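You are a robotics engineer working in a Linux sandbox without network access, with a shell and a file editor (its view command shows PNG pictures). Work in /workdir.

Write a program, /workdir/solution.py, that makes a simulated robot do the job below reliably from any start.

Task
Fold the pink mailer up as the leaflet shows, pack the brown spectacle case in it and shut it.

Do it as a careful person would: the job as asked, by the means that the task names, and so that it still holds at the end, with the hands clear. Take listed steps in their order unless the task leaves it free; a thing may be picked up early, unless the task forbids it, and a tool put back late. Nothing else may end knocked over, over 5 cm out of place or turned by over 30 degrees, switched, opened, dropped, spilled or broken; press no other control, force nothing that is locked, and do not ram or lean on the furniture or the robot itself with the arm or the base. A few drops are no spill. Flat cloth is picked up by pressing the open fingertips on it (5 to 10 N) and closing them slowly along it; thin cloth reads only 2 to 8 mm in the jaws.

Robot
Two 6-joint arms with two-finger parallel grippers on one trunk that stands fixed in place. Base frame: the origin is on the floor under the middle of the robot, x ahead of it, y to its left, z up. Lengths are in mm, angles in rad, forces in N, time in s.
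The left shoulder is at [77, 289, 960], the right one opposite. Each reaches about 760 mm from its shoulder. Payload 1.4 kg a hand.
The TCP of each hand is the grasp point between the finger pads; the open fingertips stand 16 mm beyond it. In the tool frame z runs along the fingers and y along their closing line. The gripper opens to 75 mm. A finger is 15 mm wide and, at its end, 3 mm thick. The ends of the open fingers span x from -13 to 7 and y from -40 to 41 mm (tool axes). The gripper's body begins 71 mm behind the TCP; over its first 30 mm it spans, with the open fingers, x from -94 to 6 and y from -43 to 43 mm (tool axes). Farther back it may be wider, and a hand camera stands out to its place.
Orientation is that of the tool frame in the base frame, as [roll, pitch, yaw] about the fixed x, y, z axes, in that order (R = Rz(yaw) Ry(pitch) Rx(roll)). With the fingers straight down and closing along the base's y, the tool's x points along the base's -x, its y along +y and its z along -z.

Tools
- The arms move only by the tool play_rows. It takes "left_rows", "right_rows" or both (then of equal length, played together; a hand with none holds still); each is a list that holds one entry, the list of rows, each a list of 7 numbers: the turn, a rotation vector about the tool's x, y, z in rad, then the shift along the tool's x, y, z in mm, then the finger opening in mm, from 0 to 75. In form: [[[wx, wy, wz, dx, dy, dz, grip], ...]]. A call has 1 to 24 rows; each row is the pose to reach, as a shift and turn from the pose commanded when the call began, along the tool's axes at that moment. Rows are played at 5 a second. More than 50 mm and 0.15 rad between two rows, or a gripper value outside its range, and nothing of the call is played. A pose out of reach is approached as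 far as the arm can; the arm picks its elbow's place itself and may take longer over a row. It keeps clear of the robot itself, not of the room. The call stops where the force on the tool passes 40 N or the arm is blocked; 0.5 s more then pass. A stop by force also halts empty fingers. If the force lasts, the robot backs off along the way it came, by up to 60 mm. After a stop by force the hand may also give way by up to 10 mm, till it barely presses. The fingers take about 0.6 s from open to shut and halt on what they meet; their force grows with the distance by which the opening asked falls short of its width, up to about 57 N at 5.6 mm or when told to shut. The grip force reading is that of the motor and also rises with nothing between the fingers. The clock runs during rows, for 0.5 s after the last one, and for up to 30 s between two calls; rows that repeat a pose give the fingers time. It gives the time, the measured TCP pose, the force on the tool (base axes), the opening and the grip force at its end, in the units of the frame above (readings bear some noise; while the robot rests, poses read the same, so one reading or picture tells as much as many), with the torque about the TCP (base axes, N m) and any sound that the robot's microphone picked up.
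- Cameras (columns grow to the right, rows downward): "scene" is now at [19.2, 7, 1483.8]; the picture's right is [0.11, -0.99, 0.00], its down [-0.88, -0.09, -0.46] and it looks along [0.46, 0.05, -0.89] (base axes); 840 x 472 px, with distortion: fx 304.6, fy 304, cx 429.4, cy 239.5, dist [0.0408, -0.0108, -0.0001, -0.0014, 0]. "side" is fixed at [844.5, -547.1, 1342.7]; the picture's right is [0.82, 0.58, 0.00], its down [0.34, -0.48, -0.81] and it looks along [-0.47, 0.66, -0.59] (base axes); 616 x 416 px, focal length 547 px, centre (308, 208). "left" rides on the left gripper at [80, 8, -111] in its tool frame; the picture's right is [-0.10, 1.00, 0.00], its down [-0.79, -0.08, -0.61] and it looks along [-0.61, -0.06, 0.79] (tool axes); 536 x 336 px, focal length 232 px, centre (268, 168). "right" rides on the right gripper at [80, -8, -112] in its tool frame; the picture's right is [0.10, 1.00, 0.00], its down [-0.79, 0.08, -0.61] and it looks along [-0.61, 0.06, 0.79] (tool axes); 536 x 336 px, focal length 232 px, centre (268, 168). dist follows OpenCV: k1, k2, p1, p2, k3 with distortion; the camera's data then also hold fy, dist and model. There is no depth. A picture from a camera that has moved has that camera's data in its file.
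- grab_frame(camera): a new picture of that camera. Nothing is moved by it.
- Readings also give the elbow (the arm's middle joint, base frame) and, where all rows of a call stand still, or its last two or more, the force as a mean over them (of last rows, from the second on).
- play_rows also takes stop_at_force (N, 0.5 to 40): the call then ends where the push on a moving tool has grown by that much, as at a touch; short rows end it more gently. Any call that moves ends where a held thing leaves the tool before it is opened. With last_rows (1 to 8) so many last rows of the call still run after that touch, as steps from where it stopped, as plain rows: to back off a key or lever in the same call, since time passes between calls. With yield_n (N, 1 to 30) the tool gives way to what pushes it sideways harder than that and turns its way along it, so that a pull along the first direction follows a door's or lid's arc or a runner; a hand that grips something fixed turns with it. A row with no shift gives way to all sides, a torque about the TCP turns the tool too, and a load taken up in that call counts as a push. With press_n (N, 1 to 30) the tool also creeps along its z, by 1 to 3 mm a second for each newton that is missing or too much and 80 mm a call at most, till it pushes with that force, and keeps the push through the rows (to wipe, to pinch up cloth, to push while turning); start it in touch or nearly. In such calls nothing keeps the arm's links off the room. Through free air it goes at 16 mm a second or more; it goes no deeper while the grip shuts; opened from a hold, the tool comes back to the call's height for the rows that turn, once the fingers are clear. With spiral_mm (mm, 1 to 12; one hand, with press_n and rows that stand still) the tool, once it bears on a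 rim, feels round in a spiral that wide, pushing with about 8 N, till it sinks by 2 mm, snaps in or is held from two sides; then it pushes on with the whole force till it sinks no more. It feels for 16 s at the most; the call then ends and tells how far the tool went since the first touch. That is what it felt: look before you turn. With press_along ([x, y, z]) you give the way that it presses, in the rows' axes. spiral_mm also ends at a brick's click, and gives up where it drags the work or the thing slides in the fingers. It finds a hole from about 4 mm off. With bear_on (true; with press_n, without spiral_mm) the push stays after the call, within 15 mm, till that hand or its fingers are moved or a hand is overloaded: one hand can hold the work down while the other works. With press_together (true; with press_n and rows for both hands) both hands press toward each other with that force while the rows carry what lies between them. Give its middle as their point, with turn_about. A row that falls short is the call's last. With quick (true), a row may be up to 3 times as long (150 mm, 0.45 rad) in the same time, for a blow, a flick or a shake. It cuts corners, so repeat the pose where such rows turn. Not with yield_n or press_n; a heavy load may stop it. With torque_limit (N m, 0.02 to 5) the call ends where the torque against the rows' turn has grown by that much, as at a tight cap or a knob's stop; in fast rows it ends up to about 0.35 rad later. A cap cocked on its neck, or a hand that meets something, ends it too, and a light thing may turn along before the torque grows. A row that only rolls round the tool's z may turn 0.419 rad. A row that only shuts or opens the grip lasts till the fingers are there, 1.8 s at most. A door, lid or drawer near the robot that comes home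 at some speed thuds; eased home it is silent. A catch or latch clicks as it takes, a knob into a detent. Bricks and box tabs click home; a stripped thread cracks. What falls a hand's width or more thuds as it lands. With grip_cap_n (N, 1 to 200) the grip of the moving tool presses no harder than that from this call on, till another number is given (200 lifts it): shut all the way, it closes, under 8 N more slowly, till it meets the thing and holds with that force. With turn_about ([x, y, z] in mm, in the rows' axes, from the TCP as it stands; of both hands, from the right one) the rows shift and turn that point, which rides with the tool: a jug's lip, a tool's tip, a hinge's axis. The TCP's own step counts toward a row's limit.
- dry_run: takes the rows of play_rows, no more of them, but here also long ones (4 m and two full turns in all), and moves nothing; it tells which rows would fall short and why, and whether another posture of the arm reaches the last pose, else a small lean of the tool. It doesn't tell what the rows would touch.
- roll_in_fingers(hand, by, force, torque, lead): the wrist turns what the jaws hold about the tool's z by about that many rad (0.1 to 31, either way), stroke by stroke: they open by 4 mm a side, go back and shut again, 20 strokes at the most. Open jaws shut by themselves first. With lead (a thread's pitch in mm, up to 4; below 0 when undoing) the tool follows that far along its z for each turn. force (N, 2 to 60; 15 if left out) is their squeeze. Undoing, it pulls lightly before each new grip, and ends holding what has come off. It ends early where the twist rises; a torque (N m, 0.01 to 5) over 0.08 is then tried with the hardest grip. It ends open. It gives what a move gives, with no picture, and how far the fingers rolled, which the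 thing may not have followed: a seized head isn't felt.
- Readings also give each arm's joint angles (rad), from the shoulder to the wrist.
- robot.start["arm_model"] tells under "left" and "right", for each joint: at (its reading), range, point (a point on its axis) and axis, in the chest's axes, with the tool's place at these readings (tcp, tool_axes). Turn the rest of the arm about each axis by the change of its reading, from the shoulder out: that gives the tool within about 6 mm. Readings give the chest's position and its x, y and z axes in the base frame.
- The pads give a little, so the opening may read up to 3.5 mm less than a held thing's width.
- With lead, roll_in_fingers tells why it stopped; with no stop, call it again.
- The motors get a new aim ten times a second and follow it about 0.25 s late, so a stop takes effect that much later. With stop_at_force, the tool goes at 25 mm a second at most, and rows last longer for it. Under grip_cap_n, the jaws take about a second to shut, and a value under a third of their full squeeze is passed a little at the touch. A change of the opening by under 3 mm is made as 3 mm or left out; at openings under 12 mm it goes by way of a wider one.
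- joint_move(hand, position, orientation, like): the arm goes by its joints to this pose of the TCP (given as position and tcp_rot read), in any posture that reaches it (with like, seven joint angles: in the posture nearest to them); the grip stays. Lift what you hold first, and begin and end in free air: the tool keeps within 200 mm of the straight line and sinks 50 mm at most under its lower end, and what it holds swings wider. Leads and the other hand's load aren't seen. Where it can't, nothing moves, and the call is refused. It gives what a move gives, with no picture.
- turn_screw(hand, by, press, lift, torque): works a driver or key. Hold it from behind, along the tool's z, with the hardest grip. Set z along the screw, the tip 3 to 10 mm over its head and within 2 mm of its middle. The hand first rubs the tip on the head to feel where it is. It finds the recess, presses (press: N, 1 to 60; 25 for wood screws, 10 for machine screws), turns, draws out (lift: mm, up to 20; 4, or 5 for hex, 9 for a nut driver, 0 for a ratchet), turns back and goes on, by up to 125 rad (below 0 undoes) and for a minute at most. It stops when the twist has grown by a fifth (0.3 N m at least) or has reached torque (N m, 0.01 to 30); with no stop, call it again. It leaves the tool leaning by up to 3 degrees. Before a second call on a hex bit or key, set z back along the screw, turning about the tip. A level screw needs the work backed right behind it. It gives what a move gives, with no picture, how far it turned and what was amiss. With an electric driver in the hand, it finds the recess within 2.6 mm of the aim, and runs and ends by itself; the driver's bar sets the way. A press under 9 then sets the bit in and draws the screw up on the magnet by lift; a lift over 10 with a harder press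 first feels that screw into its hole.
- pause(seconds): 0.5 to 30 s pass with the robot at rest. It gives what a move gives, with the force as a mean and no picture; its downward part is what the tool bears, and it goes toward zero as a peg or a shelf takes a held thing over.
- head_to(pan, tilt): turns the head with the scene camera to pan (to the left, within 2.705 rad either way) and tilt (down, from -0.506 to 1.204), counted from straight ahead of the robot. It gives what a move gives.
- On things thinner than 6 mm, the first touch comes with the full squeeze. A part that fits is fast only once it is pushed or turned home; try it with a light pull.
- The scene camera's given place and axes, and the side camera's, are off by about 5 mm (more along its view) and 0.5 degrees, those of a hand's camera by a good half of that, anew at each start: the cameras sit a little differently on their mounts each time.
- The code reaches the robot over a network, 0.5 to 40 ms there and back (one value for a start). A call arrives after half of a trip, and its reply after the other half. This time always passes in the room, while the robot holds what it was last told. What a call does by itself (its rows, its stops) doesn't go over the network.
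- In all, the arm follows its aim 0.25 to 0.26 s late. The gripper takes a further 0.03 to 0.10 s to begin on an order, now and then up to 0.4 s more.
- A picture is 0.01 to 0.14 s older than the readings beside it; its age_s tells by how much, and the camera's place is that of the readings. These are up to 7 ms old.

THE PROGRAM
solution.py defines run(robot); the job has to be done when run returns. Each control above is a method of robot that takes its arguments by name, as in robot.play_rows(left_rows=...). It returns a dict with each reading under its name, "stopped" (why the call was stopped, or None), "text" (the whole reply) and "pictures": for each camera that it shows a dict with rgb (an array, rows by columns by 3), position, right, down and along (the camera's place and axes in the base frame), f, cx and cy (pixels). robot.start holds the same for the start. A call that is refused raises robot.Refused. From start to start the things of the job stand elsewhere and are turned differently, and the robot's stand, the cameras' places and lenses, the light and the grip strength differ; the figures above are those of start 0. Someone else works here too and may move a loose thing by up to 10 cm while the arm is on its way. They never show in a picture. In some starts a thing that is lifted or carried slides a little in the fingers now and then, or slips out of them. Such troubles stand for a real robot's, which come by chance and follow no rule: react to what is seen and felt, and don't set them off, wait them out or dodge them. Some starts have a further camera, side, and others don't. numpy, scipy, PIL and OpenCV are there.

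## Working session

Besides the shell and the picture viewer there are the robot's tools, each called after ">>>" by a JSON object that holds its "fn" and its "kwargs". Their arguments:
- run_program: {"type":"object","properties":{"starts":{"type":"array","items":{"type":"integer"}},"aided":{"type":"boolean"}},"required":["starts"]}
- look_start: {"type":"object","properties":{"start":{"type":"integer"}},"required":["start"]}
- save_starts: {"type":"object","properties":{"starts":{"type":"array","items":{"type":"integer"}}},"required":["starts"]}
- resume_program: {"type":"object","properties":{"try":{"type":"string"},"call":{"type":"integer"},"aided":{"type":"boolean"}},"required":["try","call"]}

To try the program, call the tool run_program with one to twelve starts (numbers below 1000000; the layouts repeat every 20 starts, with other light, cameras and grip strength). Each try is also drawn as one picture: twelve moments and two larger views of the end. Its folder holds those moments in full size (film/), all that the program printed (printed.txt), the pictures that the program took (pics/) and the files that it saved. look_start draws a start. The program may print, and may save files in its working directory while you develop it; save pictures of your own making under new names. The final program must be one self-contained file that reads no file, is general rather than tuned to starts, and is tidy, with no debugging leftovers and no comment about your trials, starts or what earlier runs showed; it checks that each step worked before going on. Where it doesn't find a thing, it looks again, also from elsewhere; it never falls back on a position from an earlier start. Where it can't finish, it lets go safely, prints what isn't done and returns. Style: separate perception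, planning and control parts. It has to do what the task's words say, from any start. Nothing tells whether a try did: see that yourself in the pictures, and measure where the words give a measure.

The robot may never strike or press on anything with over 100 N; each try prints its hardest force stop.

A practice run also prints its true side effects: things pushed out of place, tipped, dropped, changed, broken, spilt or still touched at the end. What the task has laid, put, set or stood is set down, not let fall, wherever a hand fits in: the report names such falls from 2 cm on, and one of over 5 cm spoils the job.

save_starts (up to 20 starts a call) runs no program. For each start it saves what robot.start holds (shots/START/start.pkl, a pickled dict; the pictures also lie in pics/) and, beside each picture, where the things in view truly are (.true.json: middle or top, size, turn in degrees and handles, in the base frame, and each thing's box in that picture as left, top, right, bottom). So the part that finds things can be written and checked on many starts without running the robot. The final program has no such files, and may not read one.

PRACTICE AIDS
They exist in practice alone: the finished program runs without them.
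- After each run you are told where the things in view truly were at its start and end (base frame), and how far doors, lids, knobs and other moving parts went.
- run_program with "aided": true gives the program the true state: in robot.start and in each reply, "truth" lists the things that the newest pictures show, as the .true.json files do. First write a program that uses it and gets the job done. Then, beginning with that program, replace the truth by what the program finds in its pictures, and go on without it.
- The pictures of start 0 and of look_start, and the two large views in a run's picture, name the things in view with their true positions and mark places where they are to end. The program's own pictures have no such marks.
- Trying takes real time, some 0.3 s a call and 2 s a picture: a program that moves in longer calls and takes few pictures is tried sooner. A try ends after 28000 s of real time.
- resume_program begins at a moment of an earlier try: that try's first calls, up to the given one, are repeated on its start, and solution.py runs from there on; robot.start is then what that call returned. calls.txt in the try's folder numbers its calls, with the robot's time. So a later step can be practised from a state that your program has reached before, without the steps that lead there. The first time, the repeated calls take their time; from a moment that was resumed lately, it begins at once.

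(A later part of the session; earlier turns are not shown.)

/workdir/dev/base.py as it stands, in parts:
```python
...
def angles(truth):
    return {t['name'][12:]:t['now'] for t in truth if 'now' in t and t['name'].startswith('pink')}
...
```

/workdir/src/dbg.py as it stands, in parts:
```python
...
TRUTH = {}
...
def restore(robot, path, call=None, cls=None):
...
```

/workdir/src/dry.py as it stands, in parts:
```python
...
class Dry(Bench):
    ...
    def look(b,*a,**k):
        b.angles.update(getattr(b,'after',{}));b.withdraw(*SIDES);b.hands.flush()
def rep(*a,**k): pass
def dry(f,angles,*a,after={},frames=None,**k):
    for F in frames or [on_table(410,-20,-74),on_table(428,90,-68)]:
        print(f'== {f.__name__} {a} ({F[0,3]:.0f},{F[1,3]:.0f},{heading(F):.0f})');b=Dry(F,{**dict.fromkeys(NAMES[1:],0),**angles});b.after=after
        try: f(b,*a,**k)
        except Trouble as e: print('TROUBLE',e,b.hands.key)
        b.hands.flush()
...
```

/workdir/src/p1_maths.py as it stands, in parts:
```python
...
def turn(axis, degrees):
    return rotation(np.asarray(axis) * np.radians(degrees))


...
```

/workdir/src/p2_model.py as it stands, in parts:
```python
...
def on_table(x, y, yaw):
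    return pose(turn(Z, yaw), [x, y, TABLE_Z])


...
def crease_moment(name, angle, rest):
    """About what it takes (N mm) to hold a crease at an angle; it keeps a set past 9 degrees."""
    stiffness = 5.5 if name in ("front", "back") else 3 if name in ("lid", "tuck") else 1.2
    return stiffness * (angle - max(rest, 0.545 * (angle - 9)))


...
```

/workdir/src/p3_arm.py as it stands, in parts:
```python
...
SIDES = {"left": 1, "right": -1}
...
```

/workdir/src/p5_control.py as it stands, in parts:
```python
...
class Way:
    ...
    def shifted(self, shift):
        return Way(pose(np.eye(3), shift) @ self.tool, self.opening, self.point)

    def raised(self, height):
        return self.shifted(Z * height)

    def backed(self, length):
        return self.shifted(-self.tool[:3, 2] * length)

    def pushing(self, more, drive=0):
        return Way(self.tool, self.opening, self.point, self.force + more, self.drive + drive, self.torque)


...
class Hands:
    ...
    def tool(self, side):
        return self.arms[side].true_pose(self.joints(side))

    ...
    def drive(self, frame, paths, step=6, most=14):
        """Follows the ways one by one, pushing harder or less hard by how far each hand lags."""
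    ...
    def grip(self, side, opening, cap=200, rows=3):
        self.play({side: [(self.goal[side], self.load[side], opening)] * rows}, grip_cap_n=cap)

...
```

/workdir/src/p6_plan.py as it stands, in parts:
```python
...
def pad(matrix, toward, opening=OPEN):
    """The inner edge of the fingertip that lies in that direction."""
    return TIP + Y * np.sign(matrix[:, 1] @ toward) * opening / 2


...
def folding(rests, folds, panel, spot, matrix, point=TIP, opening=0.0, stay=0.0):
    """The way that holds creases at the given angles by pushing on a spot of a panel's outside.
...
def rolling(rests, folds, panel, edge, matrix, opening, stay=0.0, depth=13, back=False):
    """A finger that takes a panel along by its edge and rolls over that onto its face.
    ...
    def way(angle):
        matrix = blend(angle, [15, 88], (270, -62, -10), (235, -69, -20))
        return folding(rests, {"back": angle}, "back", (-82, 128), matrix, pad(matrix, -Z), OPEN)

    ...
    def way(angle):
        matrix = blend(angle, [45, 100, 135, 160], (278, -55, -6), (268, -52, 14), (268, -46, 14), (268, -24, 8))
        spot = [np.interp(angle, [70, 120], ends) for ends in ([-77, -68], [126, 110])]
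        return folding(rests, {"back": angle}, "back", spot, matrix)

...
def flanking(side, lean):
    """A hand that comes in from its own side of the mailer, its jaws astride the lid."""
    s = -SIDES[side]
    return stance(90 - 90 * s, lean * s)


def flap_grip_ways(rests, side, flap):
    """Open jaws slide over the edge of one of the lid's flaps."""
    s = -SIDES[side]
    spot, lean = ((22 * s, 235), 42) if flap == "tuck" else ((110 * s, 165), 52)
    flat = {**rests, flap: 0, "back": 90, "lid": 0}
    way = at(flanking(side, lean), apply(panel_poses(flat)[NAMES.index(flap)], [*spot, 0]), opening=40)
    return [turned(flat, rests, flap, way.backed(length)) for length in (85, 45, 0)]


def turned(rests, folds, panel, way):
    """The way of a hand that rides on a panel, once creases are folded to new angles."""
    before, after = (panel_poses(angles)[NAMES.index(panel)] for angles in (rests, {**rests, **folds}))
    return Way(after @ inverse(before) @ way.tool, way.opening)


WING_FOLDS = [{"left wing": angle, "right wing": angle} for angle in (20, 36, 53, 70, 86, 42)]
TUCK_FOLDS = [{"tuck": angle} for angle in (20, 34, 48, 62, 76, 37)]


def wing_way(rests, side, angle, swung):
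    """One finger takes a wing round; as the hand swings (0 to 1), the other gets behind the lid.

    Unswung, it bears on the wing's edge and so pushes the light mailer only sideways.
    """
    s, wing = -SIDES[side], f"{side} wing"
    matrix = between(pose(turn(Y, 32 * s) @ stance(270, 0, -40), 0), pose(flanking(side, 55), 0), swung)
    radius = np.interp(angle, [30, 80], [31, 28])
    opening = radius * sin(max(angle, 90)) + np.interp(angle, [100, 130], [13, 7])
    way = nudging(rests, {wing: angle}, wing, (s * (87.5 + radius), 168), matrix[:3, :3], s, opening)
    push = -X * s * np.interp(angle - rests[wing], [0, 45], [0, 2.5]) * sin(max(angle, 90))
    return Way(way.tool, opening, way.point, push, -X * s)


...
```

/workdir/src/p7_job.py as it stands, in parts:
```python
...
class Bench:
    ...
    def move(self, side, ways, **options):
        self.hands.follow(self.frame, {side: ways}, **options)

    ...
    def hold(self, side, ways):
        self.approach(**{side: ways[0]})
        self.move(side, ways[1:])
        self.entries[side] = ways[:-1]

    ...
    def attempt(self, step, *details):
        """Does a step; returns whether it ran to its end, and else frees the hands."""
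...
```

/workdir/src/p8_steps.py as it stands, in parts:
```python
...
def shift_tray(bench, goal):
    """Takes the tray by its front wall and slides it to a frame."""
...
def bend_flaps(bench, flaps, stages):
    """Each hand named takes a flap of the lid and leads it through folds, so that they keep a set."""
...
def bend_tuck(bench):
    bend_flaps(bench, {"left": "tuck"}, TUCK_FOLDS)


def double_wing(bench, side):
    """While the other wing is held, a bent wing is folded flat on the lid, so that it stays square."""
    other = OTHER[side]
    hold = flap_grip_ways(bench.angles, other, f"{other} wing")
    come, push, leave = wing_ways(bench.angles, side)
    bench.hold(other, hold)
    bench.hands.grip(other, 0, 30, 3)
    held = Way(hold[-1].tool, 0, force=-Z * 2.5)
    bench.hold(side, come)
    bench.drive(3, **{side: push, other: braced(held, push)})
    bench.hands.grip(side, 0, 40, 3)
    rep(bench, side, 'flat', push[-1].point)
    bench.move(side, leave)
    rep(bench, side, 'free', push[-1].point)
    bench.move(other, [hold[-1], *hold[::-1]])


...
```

>>> {"fn": "resume_program", "kwargs": {"try": "091_start1", "call": 666, "aided": true}}

```text
start 1: the program ran to its end; ended at 1045 s after 48 calls; force stops 0; side effects: none; picture: runs/092_start1/film.png
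truly, at the start (base frame, mm): pink mailer middle [473.0, 84.0, 741.0], turned -68.0 degrees; brown spectacle case middle [722.0, -31.0, 756.0], turned -129.0 degrees; pink mailer inside top [477.0, 85.0, 743.0], turned -68.0 degrees; pink mailer left front ear middle [354.0, 165.0, 741.0], turned to -0.0 degrees (shut 90.0, open 0.0); pink mailer left outer wall middle [428.0, 199.0, 741.0], turned to -0.0 degrees (shut 90.0, open 0.0); pink mailer left wall top middle [417.0, 226.0, 741.0], turned to 0.0 degrees (shut 90.0, open 0.0); pink mailer left inner wall middle [407.0, 252.0, 741.0], turned to 0.0 degrees (shut 90.0, open 0.0); pink mailer front wall middle [397.0, 54.0, 741.0], turned to 0.0 degrees (shut 90.0, open 0.0); pink mailer left back ear middle [505.0, 225.0, 741.0], turned to 0.0 degrees (shut 90.0, open 0.0); pink mailer right front ear middle [442.0, -57.0, 741.0], turned to -0.0 degrees (shut 90.0, open 0.0); pink mailer back wall middle [550.0, 114.0, 741.0], turned to -0.0 degrees (shut 90.0, open 0.0); pink mailer left lid wing middle [587.0, 242.0, 741.0], turned to 0.0 degrees (shut 90.0, open 0.0); pink mailer right outer wall middle [519.0, -31.0, 741.0], turned to -0.0 degrees (shut 90.0, open 0.0); pink mailer right wall top middle [529.0, -58.0, 741.0], turned to 0.0 degrees (shut 90.0, open 0.0); pink mailer right inner wall middle [540.0, -85.0, 741.0], turned to 0.0 degrees (shut 90.0, open 0.0); pink mailer lid middle [624.0, 144.0, 741.0], turned to -0.0 degrees (shut 90.0, open 0.0)
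truly, at the end (base frame, mm): pink mailer middle [342.0, 27.0, 741.0], turned -61.0 degrees; brown spectacle case middle [351.0, 35.0, 759.0], turned -62.0 degrees; pink mailer right lid wing middle [383.0, -48.0, 814.0], turned to 93.3 degrees (shut 90.0, open 0.0); pink mailer right wall top middle [388.0, -56.0, 793.0], turned to 83.9 degrees (shut 90.0, open 0.0); pink mailer left lid wing middle [301.0, 103.0, 814.0], turned to 93.4 degrees (shut 90.0, open 0.0); pink mailer right outer wall middle [389.0, -59.0, 767.0], turned to 89.5 degrees (shut 90.0, open 0.0); pink mailer right inner wall middle [386.0, -53.0, 768.0], turned to 95.3 degrees (shut 90.0, open 0.0); pink mailer left wall top middle [297.0, 111.0, 793.0], turned to 87.3 degrees (shut 90.0, open 0.0); pink mailer tuck flap middle [297.0, 2.0, 865.0], turned to 29.9 degrees (shut 90.0, open 0.0); pink mailer lid middle [353.0, 33.0, 827.0], turned to 49.7 degrees (shut 90.0, open 0.0); pink mailer left outer wall middle [295.0, 114.0, 767.0], turned to 89.5 degrees (shut 90.0, open 0.0); pink mailer back wall middle [391.0, 54.0, 767.0], turned to 91.3 degrees (shut 90.0, open 0.0); pink mailer front wall middle [293.0, 0.0, 767.0], turned to 90.4 degrees (shut 90.0, open 0.0); leaflet middle [681.0, 413.0, 873.0], turned -51.0 degrees
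truly, parts that move: pink mailer left front ear turns from 90 (shut) to 0 (open) degrees: -0 at the start, -73.5 to 172 on the way, 89.5 at the end; pink mailer left outer wall turns from 90 (shut) to 0 (open) degrees: -0 at the start, -4.9 to 90.5 on the way, 89.5 at the end; pink mailer left wall top turns from 90 (shut) to 0 (open) degrees: 0 at the start, -0.1 to 102.7 on the way, 87.3 at the end; pink mailer left inner wall turns from 90 (shut) to 0 (open) degrees: 0 at the start, -2.4 to 109 on the way, 91.8 at the end; pink mailer front wall turns from 90 (shut) to 0 (open) degrees: 0 at the start, 0 to 159.5 on the way, 90.4 at the end; pink mailer left back ear turns from 90 (shut) to 0 (open) degrees: 0 at the start, -23.3 to 158.1 on the way, 89.5 at the end; pink mailer right front ear turns from 90 (shut) to 0 (open) degrees: -0 at the start, -73.5 to 160.2 on the way, 89.5 at the end; pink mailer back wall turns from 90 (shut) to 0 (open) degrees: -0 at the start, -0.1 to 144.9 on the way, 91.3 at the end
```

```bash
cd /workdir; ./last | grep -v "~~" | cut -c1-150
```

```text
/workdir/runs/092_start1
LOOK25 call 678 t1004 at 437,70,-64 moved [0 -2 -3] vs [1 1 -1] 0.61 front=90 back=90 tuck=33 LO=89 LT=87 LI=92 LFE=90 LBE=90 LW=94 RO=90 RT=84 RI=95 
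  l [0 44 180] err [0 2 -3] F1-0 box [-1 0 0] lid=2
  l [-4 44 170] err [-4 6 -9] F3-1 box [-1 0 0] lid=4
  l [-4 46 164] err [-4 11 -12] F4-2 box [-1 0 0] lid=5
  l [-4 47 161] err [-4 15 -10] F6-3 box [-1 0 0] 
  l [-4 45 151] err [-4 14 -15] F6-5 box [-1 0 -3] 
  l [-2 42 152] err [-2 11 -9] F6-6 box [-2 1 -8] lid=4
  l [-1 36 148] err [-1 4 -8] F7-7 box [-2 0 -14] 
  l [-3 31 143] err [-3 -3 -8] F8-7 box [-2 0 -19] 
  l [-3 27 142] err [-3 -7 -10] F8-7 box [-1 0 -23] 
pinch   l tip [-3 27 142] err [-3 -7 -10] rot 2 f [0 0 0] w26/0N box [-1 0 -23] lid=4
  l [-6 26 131] err [-6 7 -15] F4+1 box [-1 0 -26] 
  l [-8 4 125] err [-8 0 -14] F3-0 box [3 -1 -47] lid=6
  l [-4 -1 125] err [-4 7 -5] F2+1 box [4 0 -58] lid=7
  l [0 -15 123] err [0 5 4] F2+2 box [4 0 -58] lid=18
  l [-1 -34 104] err [-1 -4 -2] F1+1 box [5 0 -58] lid=34
  l [-2 -38 87] err [-2 -1 -5] F1-0 box [5 0 -58] lid=48
  l [0 -40 77] err [0 2 0] F1+0 box [5 0 -60] lid=59
  l [3 -41 67] err [3 4 6] F1+2 box [5 0 -60] lid=71
down    l tip [3 -41 67] err [3 4 6] rot 2 f [-1 0 4] w26/0N box [5 0 -60] lid=71
  l [9 -20 85] err [3 6 7] F1+2 box [5 6 -64] lid=67
  l [8 -25 79] err [2 1 2] F2+2 box [3 5 -78] lid=68
  l [0 -33 66] err [-6 -6 -10] F2-0 box [3 0 -96] lid=71
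  l [3 -31 63] err [-3 -3 -5] F3-2 box [3 0 -96] lid=75
  l [9 -26 64] err [3 3 3] F4-1 box [3 0 -96] lid=76
  l [10 -30 57] err [4 -1 3] F6-0 box [3 0 -96] lid=87 tuck=32
  l [11 -32 55] err [5 -3 2] F9+0 box [3 0 -96] tuck=30
shut    l tip [11 -32 55] err [5 -3 2] rot 2 f [0 0 10] w57/0N box [3 0 -96] lid=87 tuck=30
LOOK26 call 714 t1044 at 349,28,-61 moved [3 0 -97] vs [0 0 0] 0.76 front=90 back=91 lid=50 tuck=30 LO=90 LT=87 LI=92 LFE=90 LBE=90 LW=93 RO=90 RT=84 
```

```bash
cd /workdir/src; python3 - <<'E'
p='p6_plan.py'; s=open(p).read()
s=s.replace("((22 * s, 235), 42)","((22 * s, 241), 42)")
s=s.replace('''TUCK_FOLDS = [{"tuck": angle} for angle in (20, 34, 48, 62, 76, 37)]
''','''

def tuck_ways(rests, grip):
    """The jaws bend the tuck flap over; then the upper finger alone takes it past square and lets it back."""
    bend = [turned(rests, {"tuck": angle}, "tuck", grip).pushing(-Z * 4) for angle in (20, 34, 48, 62, 74)]
    matrix = bend[-1].tool[:3, :3]
    push, back = ([folding(rests, {"lid": rests["lid"], "tuck": angle}, "tuck", (-22, 243), matrix, pad(matrix, Z, 40), 40)
                   for angle in angles] for angles in ((76, 86, 96, 106, 116, 122), (100, 80, 60)))
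    back = [way.shifted(0) for way in back]
    return bend, push, [*back, back[-1].raised(14), back[-1].raised(14).backed(60)]
''')
open(p,'w').write(s)
p='p8_steps.py'; s=open(p).read()
s=s.replace('''    bend_flaps(bench, {"left": "tuck"}, TUCK_FOLDS)
''','''    entry = flap_grip_ways(bench.angles, "left", "tuck")
    bend, push, back = tuck_ways(bench.angles, entry[-1])
    bench.hold("left", entry)
    bench.hands.grip("left", 0, 30, 3)
    bench.move("left", bend, grip=0)
    rep(bench, 'left', 'bent')
    bench.drive(3, left=push)
    rep(bench, 'left', 'pushed', push[-1].point)
    bench.move("left", back)
''')
open(p,'w').write(s)
E
cat > x_b.py <<'E'
def main(robot):
    b = restore(robot, '/workdir/runs/091_start1/s23.pkl'); TRUTH['verbose']=1
    shift_tray(b, on_table(440, 70, -64)); b.look()
    b.attempt(bend_tuck); b.look()
    b.attempt(pinch_lid); b.look()
E
./mk x_b.py; cat > ../dev/t/g7.py <<'E'
exec(open('/workdir/src/dry.py').read())
A={'front':90,'back':90,'tuck':0,'left wing':94,'right wing':94}
for s in SIDES: A.update({f'{s} outer':90,f'{s} top':87,f'{s} inner':92,f'{s} front ear':90,f'{s} back ear':90})
dry(bend_tuck,A,frames=[on_table(440,70,-64),on_table(440,-20,-64)])
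E
python3 ../dev/t/g7.py
```

```text
== bend_tuck () (440,70,-64)
  bend_tuck:339 n28 rlim=8@1
  bend_tuck:340 n3 l:tuck=-1@1
  bend_tuck:341 n12 l:tuck=-7@1
  bend_tuck:343 n9 llim=5@9 lbeam=7@9
  bend_tuck:345 n11 llim=7@1 lbeam=11@1
== bend_tuck () (440,-20,-64)
  bend_tuck:339 n25 rlim=10@11 llim=11@12
  bend_tuck:340 n3 l:tuck=-1@1
  bend_tuck:341 n12 l:tuck=-7@1
  bend_tuck:343 n9 lbeam=18@9
```

>>> {"fn": "resume_program", "kwargs": {"try": "091_start1", "call": 643, "aided": true}}

```text
start 1: the program ran to its end; ended at 1047 s after 67 calls; force stops 0; side effects: none; picture: runs/093_start1/film.png
truly, at the start (base frame, mm): pink mailer middle [473.0, 84.0, 741.0], turned -68.0 degrees; brown spectacle case middle [722.0, -31.0, 756.0], turned -129.0 degrees; pink mailer inside top [477.0, 85.0, 743.0], turned -68.0 degrees; pink mailer left front ear middle [354.0, 165.0, 741.0], turned to -0.0 degrees (shut 90.0, open 0.0); pink mailer left outer wall middle [428.0, 199.0, 741.0], turned to -0.0 degrees (shut 90.0, open 0.0); pink mailer left wall top middle [417.0, 226.0, 741.0], turned to 0.0 degrees (shut 90.0, open 0.0); pink mailer left inner wall middle [407.0, 252.0, 741.0], turned to 0.0 degrees (shut 90.0, open 0.0); pink mailer front wall middle [397.0, 54.0, 741.0], turned to 0.0 degrees (shut 90.0, open 0.0); pink mailer left back ear middle [505.0, 225.0, 741.0], turned to 0.0 degrees (shut 90.0, open 0.0); pink mailer right front ear middle [442.0, -57.0, 741.0], turned to -0.0 degrees (shut 90.0, open 0.0); pink mailer back wall middle [550.0, 114.0, 741.0], turned to -0.0 degrees (shut 90.0, open 0.0); pink mailer left lid wing middle [587.0, 242.0, 741.0], turned to 0.0 degrees (shut 90.0, open 0.0); pink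 mailer right outer wall middle [519.0, -31.0, 741.0], turned to -0.0 degrees (shut 90.0, open 0.0); pink mailer right wall top middle [529.0, -58.0, 741.0], turned to 0.0 degrees (shut 90.0, open 0.0); pink mailer right inner wall middle [540.0, -85.0, 741.0], turned to 0.0 degrees (shut 90.0, open 0.0); pink mailer lid middle [624.0, 144.0, 741.0], turned to -0.0 degrees (shut 90.0, open 0.0)
truly, at the end (base frame, mm): pink mailer middle [360.0, 25.0, 741.0], turned -63.0 degrees; brown spectacle case middle [368.0, 33.0, 759.0], turned -62.0 degrees; pink mailer right lid wing middle [399.0, -52.0, 813.0], turned to 93.3 degrees (shut 90.0, open 0.0); pink mailer right wall top middle [404.0, -60.0, 793.0], turned to 83.9 degrees (shut 90.0, open 0.0); pink mailer left lid wing middle [320.0, 101.0, 813.0], turned to 93.5 degrees (shut 90.0, open 0.0); pink mailer right outer wall middle [406.0, -63.0, 767.0], turned to 89.5 degrees (shut 90.0, open 0.0); pink mailer right inner wall middle [402.0, -56.0, 768.0], turned to 95.3 degrees (shut 90.0, open 0.0); pink mailer left wall top middle [316.0, 109.0, 793.0], turned to 87.3 degrees (shut 90.0, open 0.0); pink mailer tuck flap middle [314.0, 0.0, 862.0], turned to 34.2 degrees (shut 90.0, open 0.0); pink mailer lid middle [371.0, 30.0, 827.0], turned to 50.2 degrees (shut 90.0, open 0.0); pink mailer left outer wall middle [315.0, 112.0, 767.0], turned to 89.5 degrees (shut 90.0, open 0.0); pink mailer back wall middle [410.0, 50.0, 767.0], turned to 91.3 degrees (shut 90.0, open 0.0); pink mailer front wall middle [310.0, -1.0, 767.0], turned to 90.4 degrees (shut 90.0, open 0.0); leaflet middle [681.0, 413.0, 873.0], turned -51.0 degrees
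truly, parts that move: pink mailer left front ear turns from 90 (shut) to 0 (open) degrees: -0 at the start, -73.5 to 172 on the way, 89.5 at the end; pink mailer left outer wall turns from 90 (shut) to 0 (open) degrees: -0 at the start, -4.9 to 90.5 on the way, 89.5 at the end; pink mailer left wall top turns from 90 (shut) to 0 (open) degrees: 0 at the start, -0.1 to 102.7 on the way, 87.3 at the end; pink mailer left inner wall turns from 90 (shut) to 0 (open) degrees: 0 at the start, -2.4 to 109 on the way, 91.9 at the end; pink mailer front wall turns from 90 (shut) to 0 (open) degrees: 0 at the start, 0 to 159.5 on the way, 90.4 at the end; pink mailer left back ear turns from 90 (shut) to 0 (open) degrees: 0 at the start, -23.3 to 158.1 on the way, 89.5 at the end; pink mailer right front ear turns from 90 (shut) to 0 (open) degrees: -0 at the start, -73.5 to 160.2 on the way, 89.5 at the end; pink mailer back wall turns from 90 (shut) to 0 (open) degrees: -0 at the start, -0.1 to 144.9 on the way, 91.3 at the end
```

```bash
cd /workdir; ./last | grep -v "~~" | cut -c1-120
```

```text
/workdir/runs/093_start1
LOOK24 call 655 t979 at 436,68,-64 moved [0 1 -4] vs [1 0 -1] 0.62 front=90 back=90 LO=89 LT=87 LI=92 LFE=90 LBE=90 LW=9
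bent    l tip [-20 33 166] err [2 -3 -3] rot 1 f [0 0 5] w2/30N box [-2 4 10] LW=94 lid=8 tuck=64
  l [-21 33 167] err [1 -1 -3] F5-1 box [-2 4 10] 
  l [-21 33 167] err [1 0 1] F5-0 box [-2 4 10] 
  l [-21 32 166] err [1 0 4] F6+1 box [-2 4 10] tuck=66
  l [-20 35 165] err [2 2 8] F6+2 box [-2 4 10] lid=6 tuck=71
  l [-21 38 162] err [1 3 9] F7+3 box [-2 4 10] lid=5 tuck=74
  l [-20 40 161] err [2 5 11] F7+3 box [-2 4 10] lid=4 tuck=79
pushed  l tip [-20 40 161] err [2 5 11] rot 2 f [-1 -2 10] w41/5N box [-2 4 10] lid=4 tuck=79
LOOK25 call 674 t1006 at 445,68,-65 moved [-1 4 8] vs [1 0 -2] 0.56 front=90 back=90 tuck=36 LO=89 LT=87 LI=92 LFE=90 LB
  l [-1 47 181] err [-1 1 -2] F0-0 box [-1 0 2] lid=0
  l [-4 48 172] err [-4 6 -8] F3-1 box [-1 0 2] lid=2
  l [-5 49 165] err [-5 10 -11] F4-2 box [-1 0 2] lid=4
  l [-4 51 158] err [-4 14 -13] F5-3 box [-1 0 2] lid=5
  l [-4 51 155] err [-4 15 -11] F6-5 box [-1 0 2] 
  l [-1 46 155] err [-1 11 -7] F6-6 box [-2 1 -3] lid=4
  l [0 41 153] err [0 6 -4] F7-7 box [-2 1 -8] 
  l [0 35 146] err [0 -2 -6] F8-7 box [-2 1 -13] lid=5
  l [-2 30 143] err [-2 -7 -9] F8-7 box [-2 1 -18] 
pinch   l tip [-2 30 143] err [-2 -7 -9] rot 3 f [1 2 1] w26/0N box [-2 1 -18] tuck=36
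  l [-7 27 131] err [-7 6 -17] F4+1 box [-1 -1 -23] lid=4
  l [-9 7 125] err [-9 1 -15] F3-0 box [2 -1 -43] lid=6
  l [-5 1 127] err [-5 8 -5] F2+1 box [3 0 -53] lid=7
  l [0 -14 124] err [0 5 3] F2+2 box [3 0 -55] lid=18
  l [-2 -35 102] err [-2 -6 -5] F2+0 box [4 0 -56] lid=36
  l [-1 -35 92] err [-1 2 -1] F1+0 box [4 0 -56] lid=46
  l [1 -40 78] err [1 2 1] F1+1 box [4 1 -56] lid=59
  l [3 -40 67] err [3 4 6] F1+2 box [4 1 -56] lid=72
down    l tip [3 -40 67] err [3 4 6] rot 2 f [-1 0 5] w25/0N box [4 1 -56] lid=72
  l [6 -19 84] err [0 6 5] F1+1 box [4 4 -59] 
  l [9 -26 78] err [3 0 1] F2+2 box [3 7 -74] 
  l [1 -36 66] err [-5 -9 -10] F2-1 box [3 5 -86] lid=75
  l [4 -31 65] err [-2 -4 -4] F3-2 box [3 5 -86] lid=76
  l [9 -29 63] err [3 1 2] F4-2 box [3 5 -86] lid=80
  l [11 -30 58] err [5 0 4] F6-1 box [3 5 -86] lid=86
  l [10 -32 56] err [4 -3 3] F9-0 box [3 5 -86] tuck=34
shut    l tip [10 -32 56] err [4 -3 3] rot 2 f [-1 0 9] w57/0N box [3 5 -86] lid=86 tuck=34
LOOK26 call 710 t1047 at 367,26,-62 moved [3 5 -89] vs [1 1 0] 0.78 front=90 back=91 lid=50 tuck=34 LO=90 LT=87 LI=92 LF
```

```bash
cd /workdir/src; sed -i 's/((22 \* s, 241), 42)/((22 * s, 247), 42)/; s/(-22, 243), matrix/(-22, 249), matrix/' p6_plan.py; sed -i 's/else 3 if name in ("lid", "tuck")/else 4.5 if name in ("lid", "tuck")/' p2_model.py; sed -i 's/bench.drive(3, left=push)/bench.drive(6, left=push)/' p8_steps.py
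cat > x_b.py <<'E'
def main(robot):
    b = restore(robot, '/workdir/runs/093_start1/s24.pkl'); TRUTH['verbose']=1
    b.attempt(bend_tuck); b.look()
    if b.angles['tuck'] > 50: b.attempt(pinch_lid); b.look()
E
./mk x_b.py
```

```text
(no output)
```

>>> {"fn": "resume_program", "kwargs": {"try": "093_start1", "call": 655, "aided": true}}

```text
start 1: the program ran to its end; ended at 1007 s after 19 calls; force stops 0; side effects: none; picture: runs/094_start1/film.png
truly, at the start (base frame, mm): pink mailer middle [473.0, 84.0, 741.0], turned -68.0 degrees; brown spectacle case middle [722.0, -31.0, 756.0], turned -129.0 degrees; pink mailer inside top [477.0, 85.0, 743.0], turned -68.0 degrees; pink mailer left front ear middle [354.0, 165.0, 741.0], turned to -0.0 degrees (shut 90.0, open 0.0); pink mailer left outer wall middle [428.0, 199.0, 741.0], turned to -0.0 degrees (shut 90.0, open 0.0); pink mailer left wall top middle [417.0, 226.0, 741.0], turned to 0.0 degrees (shut 90.0, open 0.0); pink mailer left inner wall middle [407.0, 252.0, 741.0], turned to 0.0 degrees (shut 90.0, open 0.0); pink mailer front wall middle [397.0, 54.0, 741.0], turned to 0.0 degrees (shut 90.0, open 0.0); pink mailer left back ear middle [505.0, 225.0, 741.0], turned to 0.0 degrees (shut 90.0, open 0.0); pink mailer right front ear middle [442.0, -57.0, 741.0], turned to -0.0 degrees (shut 90.0, open 0.0); pink mailer back wall middle [550.0, 114.0, 741.0], turned to -0.0 degrees (shut 90.0, open 0.0); pink mailer left lid wing middle [587.0, 242.0, 741.0], turned to 0.0 degrees (shut 90.0, open 0.0); pink mailer right outer wall middle [519.0, -31.0, 741.0], turned to -0.0 degrees (shut 90.0, open 0.0); pink mailer right wall top middle [529.0, -58.0, 741.0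], turned to 0.0 degrees (shut 90.0, open 0.0); pink mailer right inner wall middle [540.0, -85.0, 741.0], turned to 0.0 degrees (shut 90.0, open 0.0); pink mailer lid middle [624.0, 144.0, 741.0], turned to -0.0 degrees (shut 90.0, open 0.0)
truly, at the end (base frame, mm): pink mailer middle [440.0, 67.0, 741.0], turned -65.0 degrees; brown spectacle case middle [442.0, 71.0, 759.0], turned -64.0 degrees; pink mailer inside top [444.0, 69.0, 743.0], turned -65.0 degrees; pink mailer left lid wing middle [439.0, 161.0, 849.0], turned to 93.6 degrees (shut 90.0, open 0.0); pink mailer right lid wing middle [511.0, 5.0, 849.0], turned to 93.4 degrees (shut 90.0, open 0.0); pink mailer right wall top middle [480.0, -19.0, 793.0], turned to 83.9 degrees (shut 90.0, open 0.0); pink mailer tuck flap middle [482.0, 86.0, 920.0], turned to 34.7 degrees (shut 90.0, open 0.0); pink mailer left wall top middle [401.0, 154.0, 793.0], turned to 87.3 degrees (shut 90.0, open 0.0); pink mailer right outer wall middle [482.0, -22.0, 767.0], turned to 89.5 degrees (shut 90.0, open 0.0); pink mailer right inner wall middle [479.0, -16.0, 768.0], turned to 95.3 degrees (shut 90.0, open 0.0); pink mailer left outer wall middle [399.0, 157.0, 767.0], turned to 89.4 degrees (shut 90.0, open 0.0); pink mailer left inner wall middle [402.0, 150.0, 768.0], turned to 91.9 degrees (shut 90.0, open 0.0); pink mailer lid middle [492.0, 91.0, 847.0], turned to -1.1 degrees (shut 90.0, open 0.0); pink mailer front wall middle [389.0, 43.0, 767.0], turned to 90.3 degrees (shut 90.0, open 0.0); pink mailer back wall middle [492.0, 91.0, 767.0], turned to 90.4 degrees (shut 90.0, open 0.0); leaflet middle [681.0, 413.0, 873.0], turned -51.0 degrees
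truly, parts that move: pink mailer left front ear turns from 90 (shut) to 0 (open) degrees: -0 at the start, -0 to -0 on the way, -0 at the end; pink mailer left outer wall turns from 90 (shut) to 0 (open) degrees: -0 at the start, -0 to 89.5 on the way, 89.4 at the end; pink mailer left wall top turns from 90 (shut) to 0 (open) degrees: 0 at the start, 0 to 87.3 on the way, 87.3 at the end; pink mailer left inner wall turns from 90 (shut) to 0 (open) degrees: 0 at the start, 0 to 91.9 on the way, 91.9 at the end; pink mailer front wall turns from 90 (shut) to 0 (open) degrees: 0 at the start, 0 to 90.3 on the way, 90.3 at the end; pink mailer left back ear turns from 90 (shut) to 0 (open) degrees: 0 at the start, 0 to 0 on the way, 0 at the end; pink mailer right front ear turns from 90 (shut) to 0 (open) degrees: -0 at the start, -0 to -0 on the way, -0 at the end; pink mailer back wall turns from 90 (shut) to 0 (open) degrees: -0 at the start, -0 to 91.2 on the way, 90.4 at the end
```

```bash
cd /workdir; ./last | grep -v "~~" | cut -c1-120
```

```text
/workdir/runs/094_start1
bent    l tip [-20 28 169] err [2 -2 -2] rot 1 f [1 -1 4] w2/30N box [-2 4 11] LW=94 lid=7 tuck=65
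  l [-23 28 166] err [-1 0 -6] F7-1 box [-2 4 11] back=91 lid=11 tuck=61
  l [-23 27 166] err [-1 1 -1] F7-1 box [-2 4 11] 
  l [-22 27 165] err [0 0 4] F7-1 box [-2 4 11] tuck=62
  l [-20 29 164] err [2 2 8] F8+1 box [-2 4 11] lid=10 tuck=65
  l [-21 32 161] err [1 3 11] F8+3 box [-2 4 11] lid=9 tuck=70
  l [-21 36 160] err [1 6 13] F9+5 box [-2 4 11] lid=7 tuck=74
pushed  l tip [-21 36 160] err [1 6 13] rot 3 f [-1 -2 13] w40/6N box [-2 4 11] tuck=74
LOOK25 call 674 t1007 at 446,68,-65 moved [0 4 9] vs [0 0 -1] 0.52 front=90 back=90 tuck=35 LO=89 LT=87 LI=92 LFE=90 LBE
```

```bash
cd /workdir/src; python3 - <<'E'
p='p6_plan.py'; s=open(p).read()
s=s.replace("((22 * s, 247), 42)","((22 * s, 238), 42)")
a=s.index('def tuck_ways('); b=s.index('def wing_way(')
s=s[:a].rstrip()+'''
TUCK_FOLDS = [{"tuck": angle} for angle in (20, 34, 48, 62, 76, 37)]


def tuck_ways(rests, angles):
    """The back of the shut fingers takes the bent tuck flap down by its edge."""
    matrix = turn(X, 70) @ flanking("left", 35)
    return [rolling(rests, {"lid": rests["lid"], "tuck": angle}, "tuck", np.array([0, 262.5]), matrix, 0, depth=11, back=True)
            for angle in angles]


'''+s[b:]
open(p,'w').write(s)
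p='p8_steps.py'; s=open(p).read()
a=s.index('    entry = flap_grip_ways(bench.angles, "left", "tuck")'); b=s.index('def double_wing')
s=s[:a]+'''    bend_flaps(bench, {"left": "tuck"}, TUCK_FOLDS)


def fold_tuck(bench):
    """Takes the bent tuck flap well past square, so that it stays nearly level."""
    push = tuck_ways(bench.angles, [*np.linspace(bench.angles["tuck"], 124, 9), 124])
    back = [way.shifted(0) for way in tuck_ways(bench.angles, (105, 85, 62))]
    bench.hold("left", [push[0].shifted([-40, -30, 35]), push[0].raised(12), push[0].raised(3)])
    bench.drive(6, left=push)
    rep(bench, 'left', 'pushed', push[-1].point)
    bench.move("left", [*back, back[-1].raised(25), back[-1].shifted([-40, -30, 45])])


'''+s[b:]
open(p,'w').write(s)
E
cat > x_b.py <<'E'
def main(robot):
    b = restore(robot, '/workdir/runs/094_start1/s25.pkl'); TRUTH['verbose']=1
    b.attempt(fold_tuck); b.look()
    if b.angles['tuck'] > 50: b.attempt(pinch_lid); b.look()
E
./mk x_b.py;  sed -i "s/'tuck':0/'tuck':33/; s/dry(bend_tuck/dry(fold_tuck/" ../dev/t/g7.py; python3 ../dev/t/g7.py
```

```text
== fold_tuck () (440,70,-64)
  fold_tuck:344 n38 rlim=8@1 l:tuck=-3@26
  fold_tuck:345 n18 l:tuck=-4@2
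  fold_tuck:347 n15 l:tuck=1@9
== fold_tuck () (440,-20,-64)
  fold_tuck:344 n33 rlim=10@11 llim=11@12 l:tuck=-2@22
  fold_tuck:345 n18 l:tuck=-4@2
  fold_tuck:347 n15 l:tuck=1@9
```

>>> {"fn": "resume_program", "kwargs": {"try": "094_start1", "call": 674, "aided": true}}

```text
start 1: the program ran to its end; ended at 1033 s after 20 calls; force stops 0; side effects: none; picture: runs/095_start1/film.png
truly, at the start (base frame, mm): pink mailer middle [473.0, 84.0, 741.0], turned -68.0 degrees; brown spectacle case middle [722.0, -31.0, 756.0], turned -129.0 degrees; pink mailer inside top [477.0, 85.0, 743.0], turned -68.0 degrees; pink mailer left front ear middle [354.0, 165.0, 741.0], turned to -0.0 degrees (shut 90.0, open 0.0); pink mailer left outer wall middle [428.0, 199.0, 741.0], turned to -0.0 degrees (shut 90.0, open 0.0); pink mailer left wall top middle [417.0, 226.0, 741.0], turned to 0.0 degrees (shut 90.0, open 0.0); pink mailer left inner wall middle [407.0, 252.0, 741.0], turned to 0.0 degrees (shut 90.0, open 0.0); pink mailer front wall middle [397.0, 54.0, 741.0], turned to 0.0 degrees (shut 90.0, open 0.0); pink mailer left back ear middle [505.0, 225.0, 741.0], turned to 0.0 degrees (shut 90.0, open 0.0); pink mailer right front ear middle [442.0, -57.0, 741.0], turned to -0.0 degrees (shut 90.0, open 0.0); pink mailer back wall middle [550.0, 114.0, 741.0], turned to -0.0 degrees (shut 90.0, open 0.0); pink mailer left lid wing middle [587.0, 242.0, 741.0], turned to 0.0 degrees (shut 90.0, open 0.0); pink mailer right outer wall middle [519.0, -31.0, 741.0], turned to -0.0 degrees (shut 90.0, open 0.0); pink mailer right wall top middle [529.0, -58.0, 741.0], turned to 0.0 degrees (shut 90.0, open 0.0); pink mailer right inner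 wall middle [540.0, -85.0, 741.0], turned to 0.0 degrees (shut 90.0, open 0.0); pink mailer lid middle [624.0, 144.0, 741.0], turned to -0.0 degrees (shut 90.0, open 0.0)
truly, at the end (base frame, mm): pink mailer middle [441.0, 68.0, 741.0], turned -65.0 degrees; brown spectacle case middle [443.0, 71.0, 759.0], turned -64.0 degrees; pink mailer inside top [445.0, 69.0, 743.0], turned -65.0 degrees; pink mailer left lid wing middle [442.0, 162.0, 849.0], turned to 93.6 degrees (shut 90.0, open 0.0); pink mailer right lid wing middle [513.0, 6.0, 849.0], turned to 93.4 degrees (shut 90.0, open 0.0); pink mailer tuck flap middle [481.0, 86.0, 917.0], turned to 48.4 degrees (shut 90.0, open 0.0); pink mailer right wall top middle [481.0, -19.0, 793.0], turned to 83.9 degrees (shut 90.0, open 0.0); pink mailer left wall top middle [402.0, 154.0, 793.0], turned to 87.3 degrees (shut 90.0, open 0.0); pink mailer right outer wall middle [482.0, -22.0, 767.0], turned to 89.5 degrees (shut 90.0, open 0.0); pink mailer right inner wall middle [479.0, -15.0, 768.0], turned to 95.3 degrees (shut 90.0, open 0.0); pink mailer left outer wall middle [400.0, 157.0, 767.0], turned to 89.4 degrees (shut 90.0, open 0.0); pink mailer left inner wall middle [403.0, 151.0, 768.0], turned to 91.9 degrees (shut 90.0, open 0.0); pink mailer lid middle [494.0, 92.0, 847.0], turned to -1.4 degrees (shut 90.0, open 0.0); pink mailer front wall middle [390.0, 44.0, 767.0], turned to 90.3 degrees (shut 90.0, open 0.0); pink mailer back wall middle [493.0, 91.0, 767.0], turned to 89.9 degrees (shut 90.0, open 0.0); leaflet middle [681.0, 413.0, 873.0], turned -51.0 degrees
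truly, parts that move: pink mailer left front ear turns from 90 (shut) to 0 (open) degrees: -0 at the start, -0 to -0 on the way, -0 at the end; pink mailer left outer wall turns from 90 (shut) to 0 (open) degrees: -0 at the start, -0 to 89.5 on the way, 89.4 at the end; pink mailer left wall top turns from 90 (shut) to 0 (open) degrees: 0 at the start, 0 to 87.3 on the way, 87.3 at the end; pink mailer left inner wall turns from 90 (shut) to 0 (open) degrees: 0 at the start, 0 to 91.9 on the way, 91.9 at the end; pink mailer front wall turns from 90 (shut) to 0 (open) degrees: 0 at the start, 0 to 90.3 on the way, 90.3 at the end; pink mailer left back ear turns from 90 (shut) to 0 (open) degrees: 0 at the start, 0 to 0 on the way, 0 at the end; pink mailer right front ear turns from 90 (shut) to 0 (open) degrees: -0 at the start, -0 to -0 on the way, -0 at the end; pink mailer back wall turns from 90 (shut) to 0 (open) degrees: -0 at the start, -0 to 91.2 on the way, 89.9 at the end
```

```bash
cd /workdir; ./last | grep -v "~~" | cut -c1-120
```

```text
/workdir/runs/095_start1
  l [0 34 199] err [0 0 -2] F1-0 box [0 0 2] tuck=36
  l [0 28 194] err [0 1 -1] F3+0 box [0 0 2] tuck=44
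  l [0 23 188] err [0 2 -1] F4+0 box [0 0 2] tuck=56
  l [-1 18 179] err [-1 1 -2] F5-0 box [0 0 2] tuck=69
  l [-1 15 170] err [-1 1 -3] F5-1 box [0 0 2] tuck=81
  l [5 24 165] err [5 1 1] F6-0 box [0 0 2] lid=1 tuck=83
  l [4 24 154] err [4 0 -3] F7-1 box [0 0 2] tuck=104
  l [1 24 142] err [1 -2 -9] F7-3 box [0 0 2] lid=1 tuck=121
  l [-15 22 104] err [-15 -7 -41] F8-8 box [-1 -1 2] tuck=59
  l [-1 22 123] err [-1 -6 -22] F8-8 box [-1 -1 2] 
pushed  l tip [-1 22 123] err [-1 -6 -22] rot 4 f [0 0 -1] w0/44N box [-1 -1 2] lid=0 tuck=59
LOOK26 call 694 t1033 at 448,68,-64 moved [0 0 2] vs [1 1 0] 0.56 front=90 back=90 tuck=48 LO=89 LT=87 LI=92 LFE=90 LBE=
```

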